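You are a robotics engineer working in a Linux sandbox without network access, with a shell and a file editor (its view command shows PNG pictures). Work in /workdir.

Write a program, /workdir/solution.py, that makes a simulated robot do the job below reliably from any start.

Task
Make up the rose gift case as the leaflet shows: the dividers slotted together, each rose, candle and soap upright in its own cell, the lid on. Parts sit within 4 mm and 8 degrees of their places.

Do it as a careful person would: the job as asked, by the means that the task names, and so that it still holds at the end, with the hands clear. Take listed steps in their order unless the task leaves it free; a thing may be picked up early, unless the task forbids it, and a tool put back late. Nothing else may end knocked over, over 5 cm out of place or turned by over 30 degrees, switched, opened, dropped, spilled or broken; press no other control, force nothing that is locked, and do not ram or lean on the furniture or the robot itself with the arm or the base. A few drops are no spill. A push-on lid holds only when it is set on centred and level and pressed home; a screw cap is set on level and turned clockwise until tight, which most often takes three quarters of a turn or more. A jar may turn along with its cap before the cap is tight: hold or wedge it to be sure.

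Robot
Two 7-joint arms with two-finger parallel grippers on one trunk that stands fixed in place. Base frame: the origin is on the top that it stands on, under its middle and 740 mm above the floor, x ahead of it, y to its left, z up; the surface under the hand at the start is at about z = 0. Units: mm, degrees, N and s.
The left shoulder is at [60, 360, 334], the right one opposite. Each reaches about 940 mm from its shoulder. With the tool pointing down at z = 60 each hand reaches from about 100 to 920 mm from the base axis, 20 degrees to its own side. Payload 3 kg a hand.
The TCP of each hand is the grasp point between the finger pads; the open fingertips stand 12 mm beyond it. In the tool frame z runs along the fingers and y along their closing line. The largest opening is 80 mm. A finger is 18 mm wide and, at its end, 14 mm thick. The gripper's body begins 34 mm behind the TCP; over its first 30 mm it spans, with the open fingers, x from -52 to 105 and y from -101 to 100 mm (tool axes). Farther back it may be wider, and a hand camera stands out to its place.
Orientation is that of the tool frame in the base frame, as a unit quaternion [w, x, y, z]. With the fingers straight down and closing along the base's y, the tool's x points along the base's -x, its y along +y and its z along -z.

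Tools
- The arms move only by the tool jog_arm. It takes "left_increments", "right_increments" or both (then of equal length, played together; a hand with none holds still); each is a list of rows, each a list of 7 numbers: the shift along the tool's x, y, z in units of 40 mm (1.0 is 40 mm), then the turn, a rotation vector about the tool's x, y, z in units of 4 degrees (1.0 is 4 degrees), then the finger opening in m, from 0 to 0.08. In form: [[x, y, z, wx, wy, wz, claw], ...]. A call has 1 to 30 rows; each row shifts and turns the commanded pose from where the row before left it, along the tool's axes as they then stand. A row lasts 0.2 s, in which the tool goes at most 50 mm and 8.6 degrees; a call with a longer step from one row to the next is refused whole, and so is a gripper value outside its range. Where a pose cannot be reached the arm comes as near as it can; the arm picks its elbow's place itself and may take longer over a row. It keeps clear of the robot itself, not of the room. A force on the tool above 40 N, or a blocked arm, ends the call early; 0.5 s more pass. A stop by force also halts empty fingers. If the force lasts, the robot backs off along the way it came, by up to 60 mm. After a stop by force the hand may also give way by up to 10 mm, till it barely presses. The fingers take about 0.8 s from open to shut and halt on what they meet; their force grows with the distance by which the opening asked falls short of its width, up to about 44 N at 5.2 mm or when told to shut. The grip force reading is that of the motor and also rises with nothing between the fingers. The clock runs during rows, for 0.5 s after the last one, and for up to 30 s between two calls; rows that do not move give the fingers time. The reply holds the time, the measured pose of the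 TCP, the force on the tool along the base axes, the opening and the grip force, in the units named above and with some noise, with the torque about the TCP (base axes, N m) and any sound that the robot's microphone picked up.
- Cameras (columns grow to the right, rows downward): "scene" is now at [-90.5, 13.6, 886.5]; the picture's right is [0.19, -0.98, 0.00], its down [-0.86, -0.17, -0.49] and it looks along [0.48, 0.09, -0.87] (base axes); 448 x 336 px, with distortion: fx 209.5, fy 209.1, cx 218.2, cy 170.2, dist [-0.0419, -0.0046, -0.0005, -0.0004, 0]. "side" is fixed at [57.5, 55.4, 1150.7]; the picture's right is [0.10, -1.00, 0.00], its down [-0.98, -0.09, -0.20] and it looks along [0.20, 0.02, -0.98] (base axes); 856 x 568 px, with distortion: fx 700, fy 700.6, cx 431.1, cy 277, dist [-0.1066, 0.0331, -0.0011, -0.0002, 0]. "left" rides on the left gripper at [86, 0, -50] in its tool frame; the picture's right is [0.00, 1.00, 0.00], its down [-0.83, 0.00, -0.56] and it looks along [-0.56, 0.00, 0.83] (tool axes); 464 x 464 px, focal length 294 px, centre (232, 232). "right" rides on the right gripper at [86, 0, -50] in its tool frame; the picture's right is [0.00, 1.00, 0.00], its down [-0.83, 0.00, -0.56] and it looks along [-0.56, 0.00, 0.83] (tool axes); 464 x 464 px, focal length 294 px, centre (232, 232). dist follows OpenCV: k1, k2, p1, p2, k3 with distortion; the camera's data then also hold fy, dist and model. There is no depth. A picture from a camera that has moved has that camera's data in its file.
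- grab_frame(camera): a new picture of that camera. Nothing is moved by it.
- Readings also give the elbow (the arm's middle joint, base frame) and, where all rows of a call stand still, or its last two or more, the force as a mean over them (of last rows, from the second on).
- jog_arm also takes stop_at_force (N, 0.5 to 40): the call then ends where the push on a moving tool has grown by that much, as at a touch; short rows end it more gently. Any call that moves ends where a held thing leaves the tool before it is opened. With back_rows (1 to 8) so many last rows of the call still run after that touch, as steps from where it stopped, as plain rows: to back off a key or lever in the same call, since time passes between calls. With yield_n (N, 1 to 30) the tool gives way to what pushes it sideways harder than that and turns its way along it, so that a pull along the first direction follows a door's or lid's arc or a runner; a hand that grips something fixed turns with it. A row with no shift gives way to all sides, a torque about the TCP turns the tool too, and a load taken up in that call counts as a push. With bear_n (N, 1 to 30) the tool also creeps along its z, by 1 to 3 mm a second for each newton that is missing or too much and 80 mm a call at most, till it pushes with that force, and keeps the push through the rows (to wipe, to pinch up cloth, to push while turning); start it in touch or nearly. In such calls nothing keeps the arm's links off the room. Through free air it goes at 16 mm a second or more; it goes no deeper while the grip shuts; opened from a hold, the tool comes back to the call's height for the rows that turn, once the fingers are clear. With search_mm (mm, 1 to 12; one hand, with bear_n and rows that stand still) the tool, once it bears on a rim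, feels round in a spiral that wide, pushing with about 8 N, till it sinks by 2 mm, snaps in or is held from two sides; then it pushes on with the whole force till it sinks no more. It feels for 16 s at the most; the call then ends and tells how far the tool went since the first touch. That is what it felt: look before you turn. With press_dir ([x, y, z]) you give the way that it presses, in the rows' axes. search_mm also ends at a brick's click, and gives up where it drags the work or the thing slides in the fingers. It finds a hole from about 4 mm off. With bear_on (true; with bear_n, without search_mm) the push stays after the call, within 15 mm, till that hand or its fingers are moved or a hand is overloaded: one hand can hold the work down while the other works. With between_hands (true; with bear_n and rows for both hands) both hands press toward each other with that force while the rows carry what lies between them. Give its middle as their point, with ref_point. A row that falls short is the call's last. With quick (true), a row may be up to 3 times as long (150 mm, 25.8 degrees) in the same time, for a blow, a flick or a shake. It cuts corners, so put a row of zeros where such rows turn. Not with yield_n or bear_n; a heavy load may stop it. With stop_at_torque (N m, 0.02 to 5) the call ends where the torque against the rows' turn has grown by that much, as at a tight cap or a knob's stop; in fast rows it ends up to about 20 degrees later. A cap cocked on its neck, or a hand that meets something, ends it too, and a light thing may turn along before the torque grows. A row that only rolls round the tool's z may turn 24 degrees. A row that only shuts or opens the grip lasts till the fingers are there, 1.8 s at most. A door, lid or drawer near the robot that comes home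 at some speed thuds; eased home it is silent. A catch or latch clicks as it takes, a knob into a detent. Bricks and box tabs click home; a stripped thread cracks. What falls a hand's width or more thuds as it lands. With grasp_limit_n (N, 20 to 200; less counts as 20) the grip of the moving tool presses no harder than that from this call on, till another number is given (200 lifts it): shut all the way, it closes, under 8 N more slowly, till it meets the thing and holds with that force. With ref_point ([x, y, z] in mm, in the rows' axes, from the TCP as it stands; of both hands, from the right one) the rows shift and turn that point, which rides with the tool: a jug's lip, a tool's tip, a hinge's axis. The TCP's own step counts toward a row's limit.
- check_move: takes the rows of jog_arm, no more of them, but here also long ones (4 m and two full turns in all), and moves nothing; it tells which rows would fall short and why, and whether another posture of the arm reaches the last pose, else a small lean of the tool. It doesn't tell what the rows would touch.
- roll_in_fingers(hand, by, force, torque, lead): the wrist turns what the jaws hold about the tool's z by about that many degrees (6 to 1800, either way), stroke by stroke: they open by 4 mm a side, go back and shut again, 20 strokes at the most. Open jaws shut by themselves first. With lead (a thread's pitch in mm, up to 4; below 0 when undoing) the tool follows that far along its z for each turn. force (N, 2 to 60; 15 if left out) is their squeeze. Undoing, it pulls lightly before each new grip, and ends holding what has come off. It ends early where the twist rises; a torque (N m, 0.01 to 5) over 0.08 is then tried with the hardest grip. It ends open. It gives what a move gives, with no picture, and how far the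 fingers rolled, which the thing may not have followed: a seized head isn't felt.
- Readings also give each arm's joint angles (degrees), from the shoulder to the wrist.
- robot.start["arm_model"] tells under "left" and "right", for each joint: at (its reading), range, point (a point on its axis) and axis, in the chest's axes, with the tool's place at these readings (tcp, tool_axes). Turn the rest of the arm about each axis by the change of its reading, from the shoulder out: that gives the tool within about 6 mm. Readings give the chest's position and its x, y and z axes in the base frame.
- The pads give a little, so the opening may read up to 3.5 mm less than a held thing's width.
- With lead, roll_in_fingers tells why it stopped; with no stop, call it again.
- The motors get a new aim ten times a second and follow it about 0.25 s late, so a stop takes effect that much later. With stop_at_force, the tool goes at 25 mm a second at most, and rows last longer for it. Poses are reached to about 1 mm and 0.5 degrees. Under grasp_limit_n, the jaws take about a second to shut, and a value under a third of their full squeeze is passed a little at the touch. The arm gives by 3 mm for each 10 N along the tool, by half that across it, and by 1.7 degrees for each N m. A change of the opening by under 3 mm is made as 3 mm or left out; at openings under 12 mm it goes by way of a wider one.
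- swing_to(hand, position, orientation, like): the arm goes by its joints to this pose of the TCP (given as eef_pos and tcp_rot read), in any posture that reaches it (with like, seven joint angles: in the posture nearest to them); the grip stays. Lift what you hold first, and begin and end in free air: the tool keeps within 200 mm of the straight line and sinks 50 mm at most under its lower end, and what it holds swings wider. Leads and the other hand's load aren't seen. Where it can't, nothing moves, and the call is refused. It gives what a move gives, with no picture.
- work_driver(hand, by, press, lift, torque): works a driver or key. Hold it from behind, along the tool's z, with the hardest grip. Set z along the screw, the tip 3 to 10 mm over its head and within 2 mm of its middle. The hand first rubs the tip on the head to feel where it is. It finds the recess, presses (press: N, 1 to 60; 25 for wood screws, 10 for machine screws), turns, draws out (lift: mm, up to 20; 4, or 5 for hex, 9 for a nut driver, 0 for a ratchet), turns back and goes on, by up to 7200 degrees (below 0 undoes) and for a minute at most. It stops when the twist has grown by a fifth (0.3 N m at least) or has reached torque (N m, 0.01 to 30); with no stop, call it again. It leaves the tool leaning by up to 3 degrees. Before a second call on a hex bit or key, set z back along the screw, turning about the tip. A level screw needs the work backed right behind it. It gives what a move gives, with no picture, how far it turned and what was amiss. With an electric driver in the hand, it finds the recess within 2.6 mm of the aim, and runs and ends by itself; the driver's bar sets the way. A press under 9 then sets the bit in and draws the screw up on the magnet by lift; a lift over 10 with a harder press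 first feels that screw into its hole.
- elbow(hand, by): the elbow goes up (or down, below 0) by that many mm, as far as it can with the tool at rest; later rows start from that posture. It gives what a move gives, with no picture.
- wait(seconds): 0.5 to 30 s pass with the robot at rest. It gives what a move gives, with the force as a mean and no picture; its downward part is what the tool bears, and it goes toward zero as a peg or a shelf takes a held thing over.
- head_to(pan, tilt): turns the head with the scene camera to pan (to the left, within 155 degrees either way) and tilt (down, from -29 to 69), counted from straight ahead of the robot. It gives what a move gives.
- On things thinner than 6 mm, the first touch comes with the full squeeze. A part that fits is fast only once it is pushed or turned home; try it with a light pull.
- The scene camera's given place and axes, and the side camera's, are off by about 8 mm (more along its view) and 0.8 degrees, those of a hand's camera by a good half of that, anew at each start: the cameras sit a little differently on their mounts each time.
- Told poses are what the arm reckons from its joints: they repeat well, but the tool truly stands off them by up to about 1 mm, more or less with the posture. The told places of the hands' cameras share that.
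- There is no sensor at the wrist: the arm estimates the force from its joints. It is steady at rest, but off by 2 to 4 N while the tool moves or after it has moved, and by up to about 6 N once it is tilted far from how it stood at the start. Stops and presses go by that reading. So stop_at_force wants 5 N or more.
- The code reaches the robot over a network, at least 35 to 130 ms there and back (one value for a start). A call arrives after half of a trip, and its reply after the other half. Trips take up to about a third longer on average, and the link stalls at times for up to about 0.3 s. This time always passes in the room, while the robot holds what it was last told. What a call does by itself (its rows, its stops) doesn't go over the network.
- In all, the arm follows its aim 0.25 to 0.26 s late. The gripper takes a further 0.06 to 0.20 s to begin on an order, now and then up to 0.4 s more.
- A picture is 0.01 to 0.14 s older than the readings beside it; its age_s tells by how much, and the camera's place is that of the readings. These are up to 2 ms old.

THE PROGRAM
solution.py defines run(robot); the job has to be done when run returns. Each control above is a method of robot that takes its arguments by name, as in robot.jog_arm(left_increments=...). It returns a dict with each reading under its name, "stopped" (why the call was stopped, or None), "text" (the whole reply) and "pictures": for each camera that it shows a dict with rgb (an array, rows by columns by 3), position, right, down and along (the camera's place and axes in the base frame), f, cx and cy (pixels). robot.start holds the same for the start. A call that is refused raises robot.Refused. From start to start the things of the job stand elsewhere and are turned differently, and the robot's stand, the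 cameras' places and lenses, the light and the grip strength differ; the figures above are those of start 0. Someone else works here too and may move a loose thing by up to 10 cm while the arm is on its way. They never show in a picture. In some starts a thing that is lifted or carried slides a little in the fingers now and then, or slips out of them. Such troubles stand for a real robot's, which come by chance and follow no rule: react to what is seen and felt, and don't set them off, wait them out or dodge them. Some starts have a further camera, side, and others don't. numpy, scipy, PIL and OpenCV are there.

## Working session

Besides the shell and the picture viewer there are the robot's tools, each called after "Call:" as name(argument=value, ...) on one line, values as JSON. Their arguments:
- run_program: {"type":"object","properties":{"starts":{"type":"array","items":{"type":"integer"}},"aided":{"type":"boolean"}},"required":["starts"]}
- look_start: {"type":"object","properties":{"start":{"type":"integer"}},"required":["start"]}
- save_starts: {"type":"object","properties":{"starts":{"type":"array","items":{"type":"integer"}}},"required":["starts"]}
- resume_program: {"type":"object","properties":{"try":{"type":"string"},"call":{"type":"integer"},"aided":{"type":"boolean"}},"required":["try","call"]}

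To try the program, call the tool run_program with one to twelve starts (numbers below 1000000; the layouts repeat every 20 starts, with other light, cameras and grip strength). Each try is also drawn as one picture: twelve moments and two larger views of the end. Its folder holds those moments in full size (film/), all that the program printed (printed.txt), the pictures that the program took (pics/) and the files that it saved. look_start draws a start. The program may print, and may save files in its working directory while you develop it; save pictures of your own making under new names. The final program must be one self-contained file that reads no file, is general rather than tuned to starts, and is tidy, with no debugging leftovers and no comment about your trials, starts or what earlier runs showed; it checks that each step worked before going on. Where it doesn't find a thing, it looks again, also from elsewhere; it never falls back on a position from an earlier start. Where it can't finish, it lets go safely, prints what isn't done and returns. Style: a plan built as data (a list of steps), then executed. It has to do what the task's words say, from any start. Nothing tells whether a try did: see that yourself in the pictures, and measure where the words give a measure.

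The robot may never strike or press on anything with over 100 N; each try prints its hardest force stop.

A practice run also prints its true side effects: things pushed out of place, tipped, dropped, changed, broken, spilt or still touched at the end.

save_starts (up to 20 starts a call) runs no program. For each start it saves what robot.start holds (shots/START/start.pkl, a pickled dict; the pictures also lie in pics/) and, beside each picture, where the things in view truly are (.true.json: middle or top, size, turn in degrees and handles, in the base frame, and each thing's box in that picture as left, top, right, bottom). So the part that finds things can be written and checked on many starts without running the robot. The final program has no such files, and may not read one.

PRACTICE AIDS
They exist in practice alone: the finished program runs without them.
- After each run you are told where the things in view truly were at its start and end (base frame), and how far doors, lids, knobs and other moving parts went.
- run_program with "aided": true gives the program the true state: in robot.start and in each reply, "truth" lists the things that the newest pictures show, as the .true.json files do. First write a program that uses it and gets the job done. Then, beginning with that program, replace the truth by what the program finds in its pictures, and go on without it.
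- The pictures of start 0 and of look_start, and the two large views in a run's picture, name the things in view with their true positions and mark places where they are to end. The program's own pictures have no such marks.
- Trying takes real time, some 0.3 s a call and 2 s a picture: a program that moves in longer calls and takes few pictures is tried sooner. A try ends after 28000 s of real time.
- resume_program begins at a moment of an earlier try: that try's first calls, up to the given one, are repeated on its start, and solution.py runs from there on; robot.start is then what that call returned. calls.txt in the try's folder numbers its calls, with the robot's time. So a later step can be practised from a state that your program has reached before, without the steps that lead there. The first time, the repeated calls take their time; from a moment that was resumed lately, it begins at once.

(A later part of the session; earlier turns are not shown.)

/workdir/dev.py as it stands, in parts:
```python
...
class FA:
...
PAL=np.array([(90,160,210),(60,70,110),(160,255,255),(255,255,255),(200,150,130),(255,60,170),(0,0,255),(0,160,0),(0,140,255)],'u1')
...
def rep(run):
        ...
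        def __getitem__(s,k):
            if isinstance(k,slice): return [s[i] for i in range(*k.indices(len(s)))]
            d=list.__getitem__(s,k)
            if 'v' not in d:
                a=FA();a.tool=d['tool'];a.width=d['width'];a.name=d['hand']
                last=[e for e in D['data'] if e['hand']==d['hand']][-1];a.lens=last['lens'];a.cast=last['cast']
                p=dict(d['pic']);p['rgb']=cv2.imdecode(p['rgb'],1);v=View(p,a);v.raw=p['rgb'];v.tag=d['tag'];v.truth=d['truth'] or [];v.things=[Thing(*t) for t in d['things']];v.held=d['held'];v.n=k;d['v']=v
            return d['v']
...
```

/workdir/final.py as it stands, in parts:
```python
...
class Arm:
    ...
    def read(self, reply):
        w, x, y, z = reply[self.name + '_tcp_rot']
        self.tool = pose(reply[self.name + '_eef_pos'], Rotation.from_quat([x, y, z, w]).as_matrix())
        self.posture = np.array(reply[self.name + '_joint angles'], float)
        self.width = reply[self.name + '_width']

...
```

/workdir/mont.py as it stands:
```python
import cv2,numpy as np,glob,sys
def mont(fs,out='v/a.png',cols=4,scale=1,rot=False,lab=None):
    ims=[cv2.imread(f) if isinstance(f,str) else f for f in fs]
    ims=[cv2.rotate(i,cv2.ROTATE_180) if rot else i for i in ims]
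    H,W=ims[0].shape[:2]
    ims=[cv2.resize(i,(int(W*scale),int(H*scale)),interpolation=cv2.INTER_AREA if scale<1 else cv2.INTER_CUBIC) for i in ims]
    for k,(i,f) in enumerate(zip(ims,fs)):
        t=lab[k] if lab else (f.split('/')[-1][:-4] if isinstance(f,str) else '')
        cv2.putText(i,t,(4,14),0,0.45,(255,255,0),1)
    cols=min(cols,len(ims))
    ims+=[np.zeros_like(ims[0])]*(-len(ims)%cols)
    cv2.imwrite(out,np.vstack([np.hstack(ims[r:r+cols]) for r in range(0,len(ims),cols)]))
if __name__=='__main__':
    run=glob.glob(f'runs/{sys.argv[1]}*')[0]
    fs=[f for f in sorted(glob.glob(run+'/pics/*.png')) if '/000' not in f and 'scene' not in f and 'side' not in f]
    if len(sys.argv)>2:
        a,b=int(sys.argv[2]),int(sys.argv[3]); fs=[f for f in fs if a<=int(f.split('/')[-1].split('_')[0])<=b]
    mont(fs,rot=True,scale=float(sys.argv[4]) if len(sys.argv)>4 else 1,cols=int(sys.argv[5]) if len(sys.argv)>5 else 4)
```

```bash
cd /workdir && sed -n 1,380p src/f_job.py
```

```text
# ---------------------------------------------------------------- the plan

@dataclass(frozen=True)
class Step:
    """One part and its place in the case, in cells from the middle."""
    kind: str
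    cell: tuple = (0, 0)

    def __str__(self):
        return self.kind if self.kind == 'lid' else f'{self.kind} at {self.cell}'

    def frame(self, case):
        z = LID_SEAT if self.kind == 'lid' else CASE_FLOOR
        return case.frame @ pose([*CELL * self.cell, z], turn(2, 90 * (self.kind == 'short divider')))

    def tool(self, case, hold, spin):
        """Where a hand lets go of the part; its fingers stay over the dividers."""
        lift = max(ROUND_GRIP - hold[2, 3], 0) if self.kind in PROFILES else 0
        return self.frame(case) @ pose(lift * UP, turn(2, spin)) @ hold


LID_SEAT = 12.0
PLAN = [
    Step('long divider', (0, 0.5)), Step('long divider', (0, -0.5)),
    Step('short divider', (0.5, 0)), Step('short divider', (-0.5, 0)),
    Step('candle', (1, 0)), Step('candle', (-1, 0)),
    Step('soap', (0, 1)), Step('soap', (0, -1)),
    Step('white rose', (0, 0)),
    Step('red rose', (1, 1)), Step('red rose', (1, -1)), Step('red rose', (-1, 1)), Step('red rose', (-1, -1)),
    Step('lid'),
]
TRIES_A_STEP = 20


# ---------------------------------------------------------------- ways to hold the parts

@dataclass(frozen=True)
class Handling:
    opening: float  # of the fingers on their way to the part
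    force: float  # of the grip
    widths: tuple  # between which the fingers stand when they hold it
    slack: float = 0.0  # by how much it may be measured off its place


HANDLING = {**dict.fromkeys(DIVIDERS, Handling(12, 200, (0.8, 4.5), 3.2)),
            **dict.fromkeys(PROFILES, Handling(53, 20, (26, 46), 2.5)),
            'soap': Handling(56, 20, (26, 46), 2.5), 'lid': Handling(44, 200, (15, 25), 4.5),
            'fallen divider': Handling(20, 200, (0.8, 4.5)), 'flat divider': Handling(38, 20, (21, 28))}
ROUND_GRIP = CASE_TOP + 1.5 + FINGERTIP - CASE_FLOOR  # the height of the grip at which the fingers clear the dividers
APPROACH = 60.0  # how far over its place a part is carried, or the hand looks before it picks
CLEAR = 42.0  # how far over its place a part still touches nothing


def is_lying(thing):
    return thing.kind in PROFILES and tilt_of(thing.frame) > 35


def is_flat(thing):
    return thing.kind in DIVIDERS and abs(thing.frame[2, 1]) > 0.82


def handling_of(thing):
    if thing.fallen and thing.kind in DIVIDERS:
        return HANDLING['flat divider' if is_flat(thing) else 'fallen divider']
    return HANDLING[thing.kind]


def over(tool):
    """The way straight down to a pose."""
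    return [shifted(tool, APPROACH * UP), tool]


def toward(tool):
    """The way along the fingers to a pose."""
    return [shifted(tool, -APPROACH * unit(tool[:3, 2] - 0.5 * UP)), tool]


def fits_between_fingers(thing, hold):
    points = carry(inverse(hold), surface_points(thing.kind))
    return box_gaps(finger_boxes(handling_of(thing).opening), points).min() > 2


def divider_holds(thing):
    """Holds between a divider's slots and above its holders: best deep, near its middle, with an end in sight."""
    offsets = (18, 45, 60, 72) if thing.kind == 'long divider' else (12, 45, 55, 66)
    stands = [(8 * rank, offset, pitch) for (rank, offset), pitch in product(enumerate(offsets), (0, 12, -12, 24))]
    stands += [(32, -offset, pitch) for offset, pitch in product((offsets[0], offsets[-1] + 9), (24, 34, 45, 54))]
    below = np.vstack([surface_points('holder'), sheet_points((100, 7), 4, 7)])
    for (cost, offset, pitch), depth, flip in product(stands, (19, 14, 10), (0, 180)):
        height = DIVIDER_HEIGHT - depth + FINGERTIP * np.cos(np.radians(pitch))
        hold = pose(rot=turn(2, flip)) @ pose((-offset, 0, height), pointing_down(0, pitch))
        if box_gaps(finger_boxes(0), carry(inverse(hold), below)).min() > 1:
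            yield 1.5 * depth - cost - 0.4 * abs(pitch), hold


def fallen_divider_holds(thing):
    """Holds on a divider by its edges if it lies flat, else by its faces; the fingers may come askew to it."""
    roll = bearing((thing.frame[2, 2], -thing.frame[2, 1]))
    if is_flat(thing):
        side, near, depths = 90 * np.sign(roll), DIVIDER_THICKNESS / 2, (-2,)
    else:
        side, near, depths = 180 * round(roll / 180), DIVIDER_HEIGHT / 2, (16, 10)
    for offset, flip, share, depth in product(range(-72, 73, 12), (0, 180), (0, 0.5, 1), depths):
        askew = share * (roll - side)
        hold = (pose(middle_of(thing.kind), turn(0, side))
                @ pose((near - depth / 2) * UP, turn(0, askew) @ turn(2, flip))
                @ pose((-offset, 0, FINGERTIP - depth / 2), pointing_down(0)))
        if fits_between_fingers(thing, hold):
            yield 1.5 * depth - 0.7 * abs(askew) - 0.15 * abs(offset - 58), hold


def upright_holds(thing):
    """Holds on a round part from its top; on the short soap with its bevel, deeper where there is room."""
    for roll, pitch, deeper in product(range(0, 360, 15), (0, 10, -10), (0, 5.5) if thing.kind == 'soap' else (0,)):
        height = ROUND_GRIP + 0.15 * abs(pitch) - deeper
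        yield 8 * deeper - abs(pitch), pose(height * UP, pointing_down(roll, pitch))


def lying_holds(thing):
    """Holds on a lying round part with the fingers level: best deep and leaning toward its top, else from above."""
    upward = thing.frame[2, :3]
    for pitch, flip, rise in product(range(-70, 75, 5), (0, 180), (0, 10, 17)):
        hold = pose(28 * UP + rise * upward, pointing_down(bearing(-upward) + flip, pitch))
        if (thing.frame @ hold)[2, 2] < -0.5:
            yield -0.5 * abs(pitch - 45) - 2 * rise, hold
    for score, hold in overhead_holds(thing):
        yield score - 80, hold


def overhead_holds(thing):
    """Holds from above on a round part however it lies: across its widest part, or by its ends if they are flat.

    They are best deep, and leaning if it is upside down."""
    tapered, axis = 'rose' in thing.kind, thing.frame[:3, 2]
    middle = carry(thing.frame, (ROSE_SHOULDER if tapered and abs(axis[2]) < 0.5 else WAIST) * UP)
    rises = (8, 14, np.clip(CASE_FLOOR + ROUND_GRIP - middle[2], 17, 23))
    for roll, pitch, rise in product(range(0, 360, 10), (0, 45, -45) if axis[2] < -0.5 else (0,), rises):
        hold = inverse(thing.frame) @ pose(middle + rise * UP, pointing_down(bearing(axis) + roll, pitch))
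        endwise = abs(hold[2, 1])
        if (endwise < 0.2 or endwise > 0.97 and not tapered) and fits_between_fingers(thing, hold):
            yield 0.3 * abs(pitch) - rise - 60 * endwise * (1 - endwise), hold


def lid_holds(thing):
    for roll in range(0, 360, 45):
        yield 0, pose((LID_TOP + 2.5 + FINGERTIP) * UP, pointing_down(roll))


def picks_of(thing):
    if thing.kind in DIVIDERS:
        holds = fallen_divider_holds if thing.fallen else divider_holds
    elif thing.kind == 'lid':
        holds = lid_holds
    elif thing.fallen or tilt_of(thing.frame) > 125:
        holds = overhead_holds
    else:
        holds = lying_holds if is_lying(thing) else upright_holds
    return [Option(score, toward(thing.frame @ hold), thing, hold) for score, hold in holds(thing)]


def drags_of(thing, clutter):
    """Ways for shut fingers to draw a divider along the ground, scored by the room on the way and at its end."""
    points = thing.points()
    walls = cKDTree(clutter.points[clutter.points[:, 2] > points[:, 2].min() + 4, :2])
    for along, way in product(range(-70, 71, 35), circle_points(1, 0, 12)):
        spot = thing.middle() + along * thing.frame[:3, 0] + 4 * way
        near = norm((points - spot)[:, :2]) < 22
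        gaps = np.array([walls.query((points + step * way)[:, :2])[0] for step in (10, 30, 55)])
        score = min(gaps[-1, near].min(), 30) + 4 * min(gaps.min(), 6) - 0.2 * abs(spot[0] + 55 * way[0] - 380)
        for roll in range(0, 360, 90):
            tool = pose((*spot[:2], points[near, 2].max() + FINGERTIP + 3), pointing_down(yaw_of(thing.frame) + roll))
            yield Option(score, over(tool) + [shifted(tool, 55 * way)])


def squared(hold, kind):
    """A hold as it is once the fingers have shut and drawn the part to their middle."""
    if kind in DIVIDERS:
        closing = hold[:3, 1]
        nearest = np.sign(closing) * (np.arange(3) == np.abs(closing).argmax())
        hold = pose(hold[:3, 3], Rotation.align_vectors([nearest], [closing])[0].as_matrix() @ hold[:3, :3])
    return hold @ pose((0, (middle_of(kind) - hold[:3, 3]) @ hold[:3, 1], 0))


def resting(kind, hold, tilt):
    """The pose over a spot of a held part that stands upright there, lies on its side (90) or is upside down (180)."""
    upward = -hold[:3, 2] if kind in PROFILES else (0, np.copysign(1, -hold[1, 2]))
    frame = about(middle_of(kind), pose(rot=turn(0, tilt) @ turn(2, 90 - bearing(upward))))
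    tips = carry(frame @ hold, FINGERTIP * UP)[2] - 5
    return shifted(frame, -min(carry(frame, surface_points(kind))[:, 2].min(), tips) * UP)


def offset_from(place, thing):
    """How far the worst point of a thing is from where it belongs."""
    kind = thing.kind
    points = (edge_marks(DIVIDERS[kind])[[0, -1], :3] if kind in DIVIDERS
              else corners(LID_SIDES, LID_TOP) if kind == 'lid' else [(0, 0, 30)])
    return cKDTree(carry(place, points)).query(carry(thing.frame, points))[0].max()


# ---------------------------------------------------------------- doing it

class Job:
    def __init__(self, robot):
        self.robot = robot
        self.arms = [Arm(robot, name) for name in ('right', 'left')]
        self.scene = Scene()
        self.arm = self.arms[0]  # the one that works; the other one rests
        self.held, self.hold = None, None  # the thing in its hand, and the tool's pose in that thing's frame
        self.done = set()  # the steps whose parts have been seen at their places
        self.doubted = set()  # the kinds of which something has been dropped or was not as it seemed
        self.failures = 0  # since the last step was done
        self.knocked = False  # whether an arm has run into something since the table was last looked over
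        self.random = np.random.default_rng(0)

    def jitter(self, size=None):
        """Noise for choices, growing with the failures, so that what fails is not repeated just as it was."""
        return self.random.normal(0, min(self.failures, 4), size)

    # ---- the two arms

    def other(self, arm):
        return self.arms[arm is self.arms[0]]

    def use(self, arm):
        """Makes one arm the working one, with the other out of its way."""
        if arm is not self.arm:
            self.rest(self.other(arm))
            self.arm = arm
        return arm

    def rest(self, arm):
        other, rot = self.other(arm), pointing_down(arm.side * 20)
        arm.neighbour = other.body()
        try:
            arm.reach_any([Option(0, [pose((x, arm.side * 470, 560), rot)]) for x in (400, 440)], self.scene.clutter())
        finally:
            other.neighbour = arm.body()

    def looker(self, point):
        """The arm that is best placed to look at a point."""
        return self.use(min(self.arms, key=lambda arm: abs(norm((point - arm.chain.shoulder)[:2]) - 470)
                            - 130 * (arm is self.arm) + 30 * self.jitter()))

    # ---- finding things

    def prepare(self):
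        scene, surveys = self.scene, []
        for arm in self.arms:
            arm.move(shifted(arm.aim, [min(0, 520 - arm.aim[0, 3]), 0, max(0, 330 - arm.aim[2, 3])]), speed=200)
            self.other(arm).neighbour = arm.body()
        for arm in self.arms[::-1]:
            surveys.append(scene.survey(self.use(arm)))
            scene.calibrate(arm, surveys[-1])
            scene.note_ground(surveys[-1])
        scene.note_room()
        scene.note_table(surveys)
        LOG(scene.room[:, 1], [(thing.kind, *thing.middle().round().tolist(), round(tilt_of(thing.frame))) for thing in scene.things])

    def is_missing(self, kind):
        return len(self.scene.all(kind)) < sum(step.kind == kind for step in PLAN)

    def search(self, kind):
        """Looks for a missing thing: where it last was, in the case, and all over the table; returns if it is found."""
        scene, looks = self.scene, []
        if kind in scene.last_seen:
            spot = scene.last_seen[kind] + 12 * self.jitter(3) * (1, 1, 0)
            looks += [lambda: scene.look_for_divider(self.looker(spot), kind, spot)] * (kind in DIVIDERS)
            looks += [lambda: scene.look_around(self.looker(spot), spot)]
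            looks += [lambda: scene.look_in_case(self.looker(scene.one('case').middle()), kind)] * (kind in PROFILES)
        for arm in (self.arm, self.other(self.arm)):
            looks += [lambda arm=arm: scene.update(scene.survey(self.use(arm), self.random.uniform(330, 420)))]
        for look in looks:
            self.tries(f'looking for a {kind}', look)
            if not self.is_missing(kind):
                return True
        return False

    def find(self, kind):
        """The loose things of a kind that are best taken next, where a new look shows them."""
        scene = self.scene

        def urgency(thing):
            return int(tilt_of(thing.frame) > 11) + is_lying(thing)

        if not scene.loose(kind):
            raise Trouble(f'no {kind} is to be seen')
        first = min(reversed(scene.loose(kind)), key=lambda thing: urgency(thing) + 0.3 * self.jitter())
        spot = first.middle() + (40 * (kind in DIVIDERS), 0, LID_TOP * (kind == 'lid'))
        seen = scene.look_around(self.looker(spot), spot, yaw_of(first.frame) if kind in DIVIDERS else None)
        things = sorted([thing for thing in seen if thing.kind == kind], key=urgency)
        LOG('found', [(thing.kind, *thing.middle().round().tolist(), round(tilt_of(thing.frame))) for thing in seen])
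        if not things:
            scene.forget(first)
            raise Trouble(f'the {kind} is not where it was')
        if kind in PROFILES and (tilt_of(things[0].frame) > 11 or kind in self.doubted):
            scene.look_closely(self.arm, things[0])
            LOG('closely', things[0].middle(), tilt_of(things[0].frame), things[0].frame[:3, 2])
            return things[:1]
        return [thing for thing in things if urgency(thing) == urgency(things[0])]

    # ---- picking up

    def choose(self, things, places, without=()):
        """Pairs of an arm and a pick from which one of `places(arm, hold)` can be reached, the best first."""
        scene, fitting, ranked = self.scene, [], []
        for thing in things:
            picks = [replace(pick, score=pick.score + 2 * self.jitter()) for pick in picks_of(thing)]
            opening = handling_of(thing).opening
            if thing.fallen and thing.kind in PROFILES:
                picks = scene.clutter(thing, *without, *scene.all('case', *DIVIDERS)).let_through(picks, opening, 2.5)
            gap = 0.5 if thing.fallen or thing.step else 2.0
            fitting += scene.clutter(thing, *without).let_through(picks, opening, gap)
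        clutter = scene.clutter(*without)
        for arm in self.arms:
            fitting.sort(key=lambda pick: 0.06 * abs(arm.swerve(pick.way[1])) - pick.score)
            enough, liking = len(ranked) + 3, 6 * (arm is self.arm) + 4 * self.jitter()
            for pick in arm.rank(fitting, clutter, count=20):
                onward = arm.rank_onward(pick.posture, places(arm, pick.hold), clutter)
                if onward:
                    ranked.append((pick.score + 0.5 * onward[0].score + liking, arm, pick))
                if len(ranked) == enough:
                    break
        LOG('choose', len(fitting), [(a.name[0], round(s)) for s, a, _ in ranked])
        return [(arm, pick) for _, arm, pick in top_rated(ranked)]

    def take(self, things, places):
        """Picks one of some things up; returns False if neither hand can get at any of them."""
        for arm, pick in self.choose(things, places):
            thing = pick.thing
            LOG('hold', arm.name, thing.kind, thing.middle(), pick.hold[:3, 3], tilt_of(pick.hold), yaw_of(pick.hold), pick.posture)
            self.use(arm).grip(handling_of(thing).opening)
            if not arm.reach(pick.way, self.scene.clutter()):
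                continue
            if not (thing.fallen or thing.step or self.scene.confirm(thing, arm.look())):
                self.scene.forget(thing)
                self.doubted.add(thing.kind)
                raise Trouble(f'the {thing.kind} is not where it was')
            way = toward(thing.frame @ pick.hold)
            if arm.can_move(*way):
                self.scene.forget(thing)
                self.done.discard(thing.step)
                self.grasp(thing, way)
                return True
        return False

    def grasp(self, thing, way):
        """Goes in along a way, shuts the fingers on a thing and lifts it."""
        arm, handling = self.arm, handling_of(thing)
        arm.move(between(*way, 0.05))
        if arm.feel(way[1][:3, 3] - arm.aim[:3, 3], 10, speed=25) > 3:
            arm.move(way[0])
            raise Trouble(f'the fingers met something on their way to the {thing.kind}')
        if is_flat(thing):
            arm.feel(FINGERTIP * arm.tool[:3, 2], 6, speed=8)
        elif thing.fallen and is_lying(thing):
            arm.feel(-3.5 * UP, 6, speed=8)
        else:
            arm.settle(way[1], 0.8)
        arm.grip(0, grasp_limit_n=handling.force)
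        LOG('gripped', arm.width)
        if not self.grips(arm, thing):
            arm.grip(handling.opening)
            arm.move(way[0])
            raise Trouble(f'the fingers did not shut on the {thing.kind}')
        if thing.kind in DIVIDERS and not thing.fallen and thing.frame[2, 3] > MAT_TOP / 2:
            self.scene.things.append(Thing('holder', thing.frame))
        self.note_hold(thing, squared(inverse(thing.frame) @ arm.tool, thing.kind))
        arm.move(shifted(arm.aim, 12 * UP), speed=40)
        arm.move(shifted(arm.aim, 50 * UP))
        self.check_grip()

    @staticmethod
    def grips(arm, thing):
        least, most = handling_of(thing).widths
        return least < arm.width < most

    def check_grip(self):
        if not self.grips(self.arm, self.held):
```

```bash
cd /workdir && sed -n 380,710p src/f_job.py; cat x_gain.py; cat dev.py
```

```text
        if not self.grips(self.arm, self.held):
            raise Lost(f'the {self.held.kind} has slipped out')

    def note_hold(self, thing, hold):
        self.held, self.hold = thing, hold
        self.arm.load = boxes_around(carry(inverse(hold), surface_points(thing.kind))) if thing else NO_BOXES

    def in_hand(self):
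        """The held thing where it now is."""
        return Thing(self.held.kind, self.arm.tool @ inverse(self.hold))

    # ---- putting down

    def places(self, step):
        """A function that gives the ways to set a part, held somehow, at its place in the case."""
        scene = self.scene
        case, clutter = scene.one('case'), scene.clutter(*scene.all(*DIVIDERS) * (step.kind in PROFILES))

        def ways(arm, hold):
            spins = (0, 180)
            if step.kind in PROFILES:
                spins = [side * bearing(CELL) + flip - bearing(-hold[:3, 0]) for side in (1, -1) for flip in spins]
            options = [Option(0, over(step.tool(case, hold, spin)), spin=spin) for spin in spins]
            return clutter.let_through(options, HANDLING[step.kind].opening, 0.5)

        return ways

    def spare_places(self, thing, tilts=(0,), away_from=NO_POINTS):
        """As `places`, but for a free spot and for each of some tilts in turn; see `resting`."""
        frames, rooms = self.scene.free_places(thing, away_from)
        spins = pose(rot=turn(2, np.arange(0, 360, 45 if thing.kind in PROFILES else 180)))
        clutter = self.scene.clutter(thing)
        noise = self.random.normal(0, 2.5, len(frames)) + 2 * self.jitter(len(frames))
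        nearness = -0.03 * norm(frames[:, :3, 3] - thing.middle())

        def ways(arm, hold):
            options = []
            for tilt in tilts:
                scores = nearness + (0.15 if tilt else 0.03) * rooms - tilt
                tools = frames[:, None] @ (spins @ resting(thing.kind, hold, tilt) @ hold)
                spans = norm((tools @ (0, 0, -WRIST_TO_TCP, 1))[..., :2] - arm.chain.shoulder[:2])
                costs = 0.04 * np.abs(spans - 480) + 0.3 * (spans - 700).clip(0) - (scores + noise)[:, None]
                options += [Option(scores[k], over(tools[k, spin]))
                            for k, spin in zip(*np.unravel_index(np.argsort(costs, None)[:160], costs.shape))]
            return clutter.let_through(options, handling_of(thing).opening + 8, 4)

        return ways

    def carry_to(self, places):
        arm, clutter = self.arm, self.scene.clutter()
        option = arm.reach_any(arm.rank_onward(arm.posture, places(arm, self.hold), clutter, count=6), clutter)
        self.check_grip()
        return option

    def release(self, wider=0.0):
        arm, thing, opening = self.arm, self.in_hand(), handling_of(self.held).opening + wider
        thing.fallen = thing.kind in DIVIDERS and tilt_of(thing.frame) > 30
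        self.scene.things.append(thing)
        self.note_hold(None, None)
        arm.grip(opening)
        arm.move(toward(arm.aim)[0], speed=80)
        return thing

    def put_down(self, places):
        """Sets the held thing down at a free spot."""
        arm, tool = self.arm, self.carry_to(places).way[1]
        LOG('put down at', tool[:3, 3], tilt_of(tool))
        SNAP(arm, 'put down')
        arm.move(shifted(tool, 16 * UP), speed=70)
        arm.feel(-46 * UP, 8, speed=12)
        self.release(wider=8)

    def empty_hand(self):
        if self.held:
            self.put_down(self.spare_places(self.held, (0, *self.tilts_for(self.held))))

    def let_go(self):
        """Lowers the held thing where it is until it rests on something, and opens the hand."""
        if self.held:
            self.arm.feel(-self.arm.tool[2, 3] * UP, 8)
            self.release()

    # ---- clearing up what lies or has fallen

    @staticmethod
    def tilts_for(thing):
        """The ways other than upright that a thing may be put down without being the worse for it."""
        return [tilt for tilt in (90, 180) if tilt < tilt_of(thing.frame) + 55]

    def clear_up(self, things):
        """Brings one of some things a stage nearer to standing upright on a free spot."""
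        first, tilts = things[0], self.tilts_for(things[0])
        if not (self.set_aside(things) or self.turn_over(first) or self.make_room(things)
                or any(self.set_aside([first], [tilt]) for tilt in tilts) or self.make_room([first], tilts)
                or first.kind in DIVIDERS and first.fallen and self.drag(first)):
            if first.fallen:
                self.scene.forget(first)
            raise Trouble(f'neither hand can get at the {first.kind}')

    def set_aside(self, things, tilts=(0,), away_from=NO_POINTS):
        """Sets the first of some things that a hand can get at on a free spot; returns whether it did."""
        for thing in things:
            places = self.spare_places(thing, tilts, away_from)
            if self.take([thing], places):
                self.put_down(places)
                return True
        return False

    def make_room(self, things, tilts=(0,), depth=1):
        """Moves what is most in the way of the best pick on a clear table, or in its way; returns whether it did."""
        others = [thing for thing in self.scene.all('lid', *PROFILES)
                  if thing not in things and (things[0].fallen or not thing.step)]
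        for _, pick in self.choose(things, self.spare_places(things[0], tilts), others)[:1]:
            tool, boxes = pick.way[1], np.vstack([HAND_BOXES, finger_boxes(handling_of(pick.thing).opening)])
            gaps = {thing: box_gaps(boxes, carry(inverse(tool), thing.points())).min() for thing in others}
            near = sorted([thing for thing in others if gaps[thing] < 60], key=gaps.get)
            for thing in filter(is_lying, near[:2]):
                self.scene.look_closely(self.looker(thing.middle()), thing)
            return (self.set_aside(near, (0,), np.vstack([carry(tool, box_corners(boxes)), pick.thing.points()]))
                    or any(self.make_room([thing], depth=depth - 1) for thing in near[:2 * depth]))
        return False

    def drag(self, thing):
        """Presses on a divider that the fingers cannot get around and draws it into the open; returns if it did."""
        clutter = self.scene.clutter(thing)
        options = clutter.let_through([replace(option, score=option.score + 2 * self.jitter())
                                       for option in drags_of(thing, clutter)], 0, 1)
        for arm in (self.arm, self.other(self.arm)):
            for option in arm.rank(options, clutter, count=3):
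                _, start, end = option.way
                self.use(arm).grip(0)
                if arm.reach(option.way, self.scene.clutter()):
                    self.scene.forget(thing)
                    arm.move(shifted(start, 8 * UP), speed=60)
                    arm.feel(-25 * UP, 6, speed=10)
                    arm.jog(arm.rows([shifted(arm.aim, (end - start)[:3, 3])], speed=25), bear_n=7)
                    arm.aim = arm.tool
                    arm.move(over(arm.aim)[0])
                    return True
        return False

    def offers(self, arm, hold):
        """The ways to hold a divider out by one end so that the other hand can take the other end from its top."""
        taker, options, clutter = self.other(arm), [], self.scene.clutter()
        outward = hold[0, 3] * np.sign(hold[0, 0])
        grip = pose(rot=turn(2, 180 * (hold[0, 3] < 0))) @ pose((min(outward - 120, -58), 0, 22), pointing_down(0))
        for x, lean, yaw in product((380, 450), (45, 90), (0, 180)) if outward > 44 else ():
            tool = pose((x, 0, 300), turn(0, -taker.side * lean) @ pointing_down(yaw))
            for score, _ in taker.stances([tool @ pose(-APPROACH * UP), tool], clutter)[:1]:
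                options.append(Option(score, [tool @ inverse(grip) @ hold], hold=grip))
        return best_first(option for option in options if option.way[0][2, 2] < 0.1)

    def turn_over(self, thing):
        """Stands a divider that is flat or upside down on a free spot, by way of both hands; returns whether it did."""
        if not (thing.kind in DIVIDERS and tilt_of(thing.frame) > 50 and self.take([thing], self.offers)):
            return False
        giver, taker, grip = self.arm, self.other(self.arm), self.carry_to(self.offers).hold
        offered, upright = self.in_hand(), Thing(thing.kind, pose(thing.middle() * (1, 1, 0)))
        way, clutter = [offered.frame @ grip @ pose(-APPROACH * UP), offered.frame @ grip], self.scene.clutter()
        taker.neighbour = giver.body()
        taker.grip(HANDLING['fallen divider'].opening)
        try:
            taker.reach_any([Option(0, way)], Clutter(np.vstack([clutter.points, offered.points()]), clutter.room))
            taker.move(way[1], speed=25, stop_at_force=8)
            SNAP(taker, 'hand over')
            taker.grip(0, grasp_limit_n=handling_of(upright).force)
            if not self.grips(taker, upright):
                raise Trouble(f'the fingers did not shut on the {thing.kind}')
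            self.note_hold(None, None)
            self.arm = taker
            self.note_hold(upright, grip)
        finally:
            idle = self.other(self.arm)
            idle.grip(idle.width + 16)
            idle.move(idle.aim @ pose(-APPROACH * UP), speed=80)
            self.rest(idle)
        self.empty_hand()
        self.rest(taker)
        return True

    # ---- setting a part in the case

    def measure_hold(self):
        """Takes a picture of the held thing and notes how it sits in the fingers; returns the picture."""
        arm, kind = self.arm, self.held.kind
        view = arm.look()
        if kind not in DIVIDERS:
            return view
        for lift in (28, 28, 0):
            self.note_hold(self.held, pose((0, -side_shift(view, kind, self.in_hand().frame), 0)) @ self.hold)
            shift = near_end_shift(view, kind, self.in_hand().frame, 18)
            LOG('shift', shift)
            if shift is not None and (abs(shift) < 4 or abs(self.hold[0, 3]) < 30):
                self.note_hold(self.held, pose((-shift, 0, 0)) @ self.hold)
                return view
            if lift:
                arm.move(shifted(arm.aim, lift * UP))
                view = arm.look()
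        if shift is None:
            return view
        raise Trouble(f'the {kind} does not sit well in the fingers')

    def hover_over(self, step):
        """Brings the held thing over its place and measures both anew; returns the tool's pose at that place."""
        scene, arm = self.scene, self.arm
        for _ in range(3):
            spin = self.carry_to(self.places(step)).spin
            if scene.track_case([self.measure_hold()], [] if step.kind == 'lid' else self.in_hand().solids()):
                return step.tool(scene.one('case'), self.hold, spin)
            arm.move(shifted(arm.aim, 60 * UP))
            scene.find_case(arm)
        raise Trouble('the case does not stay in sight')

    def set_in(self, step):
        """Lowers the held thing onto its place and lets go of it. A divider that sticks is felt into its grooves."""
        arm, tool = self.arm, self.hover_over(step)
        for nudge in (0, 1.5, -1.5) if step.kind in DIVIDERS else (0,):
            above = shifted(tool, CLEAR * UP + nudge * self.in_hand().frame[:3, 0])
            arm.move(above, speed=60)
            arm.settle(above)
            arm.feel(-(CLEAR + 4 * (step.kind == 'lid')) * UP, 8, speed=15)
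            LOG('lowered', arm.tool[:3, 3] - tool[:3, 3])
            if step.kind in DIVIDERS and arm.tool[2, 3] - tool[2, 3] > 6:
                arm.feel_around(3, 8)
                LOG('felt around', arm.tool[:3, 3] - tool[:3, 3])
            self.check_grip()
            if arm.tool[2, 3] - tool[2, 3] < 11:
                self.release().step = step
                return
        raise Trouble(f'the {step.kind} does not go in')

    def placed(self, step):
        return next((thing for thing in self.scene.things if thing.step == step), None)

    def check(self, step, leeway=0.0):
        """Measures a part that was set in the case; unless it is at its place, it has to come out again."""
        scene, thing = self.scene, self.placed(step)
        self.done.discard(step)
        spot = [*CELL * step.cell, LID_SEAT + LID_TOP if step.kind == 'lid' else CASE_TOP]
        first = self.looker(thing.middle()) if self.failures else self.arm
        for arm in (first, self.other(first)):
            views = scene.inspect(self.use(arm), spot, *((145, 0) if step.kind in PROFILES else (220, 140)))
            place = step.frame(scene.one('case'))
            frame = scene.measure_placed(step.kind, place, views)
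            if frame is not None:
                break
        else:
            scene.forget(thing)
            raise Trouble(f'the {step.kind} is not to be seen at its place')
        thing.frame = frame
        LOG('offset', offset_from(place, thing))
        if offset_from(place, thing) > HANDLING[step.kind].slack + leeway:
            thing.step, thing.fallen = None, True
            raise Trouble(f'the {step.kind} is off its place')
        self.done.add(step)

    # ---- the steps

    def attempt(self, step):
        """Works toward a step: does it, or clears away one thing that keeps it from being done."""
        self.empty_hand()
        if self.knocked:
            self.knocked = False
            self.scene.note_table([self.scene.survey(self.use(arm)) for arm in (self.arm, self.other(self.arm))])
        if self.scene.fallen():
            return self.clear_up(self.scene.fallen()[:1])
        if any(self.search(kind) for kind in {*self.scene.last_seen, 'lid', step.kind} if self.is_missing(kind)):
            for thing in self.scene.fallen():
                if thing.kind == step.kind in DIVIDERS and offset_from(step.frame(self.scene.one('case')), thing) < 7:
                    thing.step, thing.fallen = step, False  # it has dropped into its grooves
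            return
        if not self.placed(step):
            for earlier in PLAN:
                if step.kind == 'lid' and earlier.kind in PROFILES and self.scene.one('lid'):
                    self.check(earlier, leeway=0.7)
            things = self.find(step.kind)
            if things[0].fallen or is_lying(things[0]) or not self.take(things, self.places(step)):
                return self.clear_up(things)
            self.set_in(step)
        self.check(step)
        self.failures = 0

    def recover(self, trouble):
        """Notes if the held thing is gone, and takes the hand up out of whatever went wrong."""
        arm = self.arm
        self.failures += 1
        self.knocked |= isinstance(trouble, Touched)
        if self.held and (isinstance(trouble, Lost) or not self.grips(arm, self.held)):
            self.doubted.add(self.held.kind)
            self.scene.forget(self.in_hand())
            self.note_hold(None, None)
        if arm.tool[2, 3] < 130:
            arm.move(shifted(arm.aim, min(130 - arm.tool[2, 3], 70) * UP), speed=60)

    def tries(self, what, action, *arguments):
        """Does something and returns whether it went through; if not, says why and backs out of it."""
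        try:
            action(*arguments)
            return True
        except Exception as trouble:
            print(f'{what}: {trouble}')
            LOG('TROUBLE', trouble, '' if isinstance(trouble, Trouble) else traceback.format_exc())
            with suppress(Trouble, self.robot.Refused):
                self.recover(trouble)
            return False

    def to_do(self):
        return [step for step in PLAN if step not in self.done]

    def work(self):
        if not any(self.tries('first look', self.prepare) for _ in range(3)):
            return
        tries = dict.fromkeys(PLAN, 0)
        while self.to_do() and tries[self.to_do()[0]] < TRIES_A_STEP:
            step = self.to_do()[0]
            tries[step] += 1
            LOG('=====', step)
            self.tries(step, self.attempt, step)

    def finish(self):
        """Leaves the hands empty and clear of the work."""
        if not self.tries('putting down', self.empty_hand):
            self.tries('letting go', self.let_go)
        self.tries('going to rest', self.rest, self.arm)


def run(robot):
    job = Job(robot)
    job.work()
    job.finish()
    print('Not done: ' + ', '.join(map(str, job.to_do())) if job.to_do() else 'The gift case is made up.')

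_PLAIN = [[471.4, 58.0, 301.2], [459.9, 201.2, 373.9], [535.6, 205.8, 352.9]]
_GAIN = {}
_vinit2 = View.__init__
def vinit2(self, picture, arm):
    p = arm.robot.start['pictures']['left']['position']
    if min(norm(np.subtract(p, q)) for q in _PLAIN) > 0.5:
        rgb = np.asarray(picture['rgb'])
        if arm.name not in _GAIN:
            _GAIN[arm.name] = min(np.arange(.4, 3, .02), key=lambda g: abs((rgb[::4, ::4] * g).clip(0, 255).mean() - 189)) if arm.name in HANDS else 1.0
            print('gain', arm.name, round(_GAIN[arm.name], 2))
        picture = dict(picture, rgb=(rgb * _GAIN[arm.name]).clip(0, 255).round().astype('u1'))
    _vinit2(self, picture, arm)
View.__init__ = vinit2
HANDS = ('right',)
import pickle,glob,time,sys
for f in("a_geom","b_motion","c_parts","d_vision","d2_fallen","e_scene"): exec(open(f'src/{f}.py').read())
from mont import mont
np.set_printoptions(linewidth=200,suppress=True,precision=2)
def LOG(*a): pass
class FA:
    def __init__(s): s.lens=np.zeros(6);s.cast=np.zeros(2)
def load(r):
    D=pickle.load(open(r,'rb'));A={'left':FA(),'right':FA()};V={'left':[],'right':[]}
    for d in D['data']:
        a=A[d['hand']];a.tool=d['tool'];a.width=d['width'];v=View(d['pic'],a);v.tag=d['tag'];v.raw=d['pic']['rgb'];V[d['hand']].append(v)
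    T={}
    for t in D['truth']: T.setdefault(t['name'],[]).append(t)
    return A,V,T
def tagged(V,*t): return [v for v in V if v.tag in t]
RUNS=sorted(glob.glob('runs/00[56]*/data.pkl'))
def dots(im,v,P,c=(0,255,0),k=1):
    for p in (v.project(P)+.5)*k-.5:
        if abs(p).max()<3000: cv2.circle(im,tuple((p*8).round().astype(int)),4,c,-1,shift=3)
def bgr(v,k=1): return cv2.resize(v.raw[...,::-1],None,fx=k,fy=k,interpolation=cv2.INTER_CUBIC)
def loadcal(r):
    cal=pickle.load(open('v/cal.pkl','rb'));A,V,T=load(r)
    for h in A:
        A[h].cast,A[h].lens,c=cal[r,h]
        for v in V[h]: v.refresh()
    return A,V,T,c
def crop(v,P,mm,size=300,pts=None):
    c=v.project(np.array(P,float));z=norm(v.eye-P);k=size/(mm*294/z)
    M=np.array([[k,0,size/2-k*c[0]],[0,k,size/2-k*c[1]]]);im=cv2.warpAffine(v.raw[...,::-1],M,(size,size),flags=cv2.INTER_CUBIC)
    if pts is not None:
        for p in (v.project(pts)-c)*k+size/2: cv2.circle(im,tuple((p*8).round().astype(int)),5,(0,255,0),-1,shift=3)
    return im
PAL=np.array([(90,160,210),(60,70,110),(160,255,255),(255,255,255),(200,150,130),(255,60,170),(0,0,255),(0,160,0),(0,140,255)],'u1')
def labcrop(v,P,mm,size=300,pts=None):
    raw=v.raw;v.raw=PAL[v.labels][...,::-1].copy();v.raw[v.free<.5]//=2;im=crop(v,P,mm,size,pts);v.raw=raw;return im
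def rep(run):
    D=pickle.load(open(glob.glob(f'runs/{run}/data.pkl')[0],'rb'))
    class L(list):
        def __getitem__(s,k):
            if isinstance(k,slice): return [s[i] for i in range(*k.indices(len(s)))]
            d=list.__getitem__(s,k)
            if 'v' not in d:
                a=FA();a.tool=d['tool'];a.width=d['width'];a.name=d['hand']
                last=[e for e in D['data'] if e['hand']==d['hand']][-1];a.lens=last['lens'];a.cast=last['cast']
                p=dict(d['pic']);p['rgb']=cv2.imdecode(p['rgb'],1);v=View(p,a);v.raw=p['rgb'];v.tag=d['tag'];v.truth=d['truth'] or [];v.things=[Thing(*t) for t in d['things']];v.held=d['held'];v.n=k;d['v']=v
            return d['v']
    return L(D['data'])
def solids(v,*k): return [t.points() for t in v.things if t.kind in k]
```

```bash
cd /workdir && cat > t93.py <<'E'
exec(open('dev.py').read())
R=rep(sys.argv[1]);hand=sys.argv[2]
vs=[R[k] for k in range(len(R)) if list.__getitem__(R,k)['hand']==hand][:8]
print(vs[0].arm.cast,[round(v.raw.mean()) for v in vs])
ims=[]
for v in vs[:4]:
    ims.append(np.vstack([v.raw[...,::-1],PAL[v.labels]]))
cv2.imwrite('v/a.png',np.hstack(ims))
E
python3 t93.py 036_start93 left; python3 - <<'E'
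import cv2
a=cv2.imread('/workdir/v/a.png');cv2.imwrite('/workdir/v/a93.png',a)
E
python3 t93.py 036_start89 right || python3 t93.py 037_start89 right
```

```text
[-2.5   1.75] [189, 192, 204, 187, 192, 205, 195, 209]
[ 7.04 -6.82] [189, 205, 201, 194, 175, 218, 181, 190]
```

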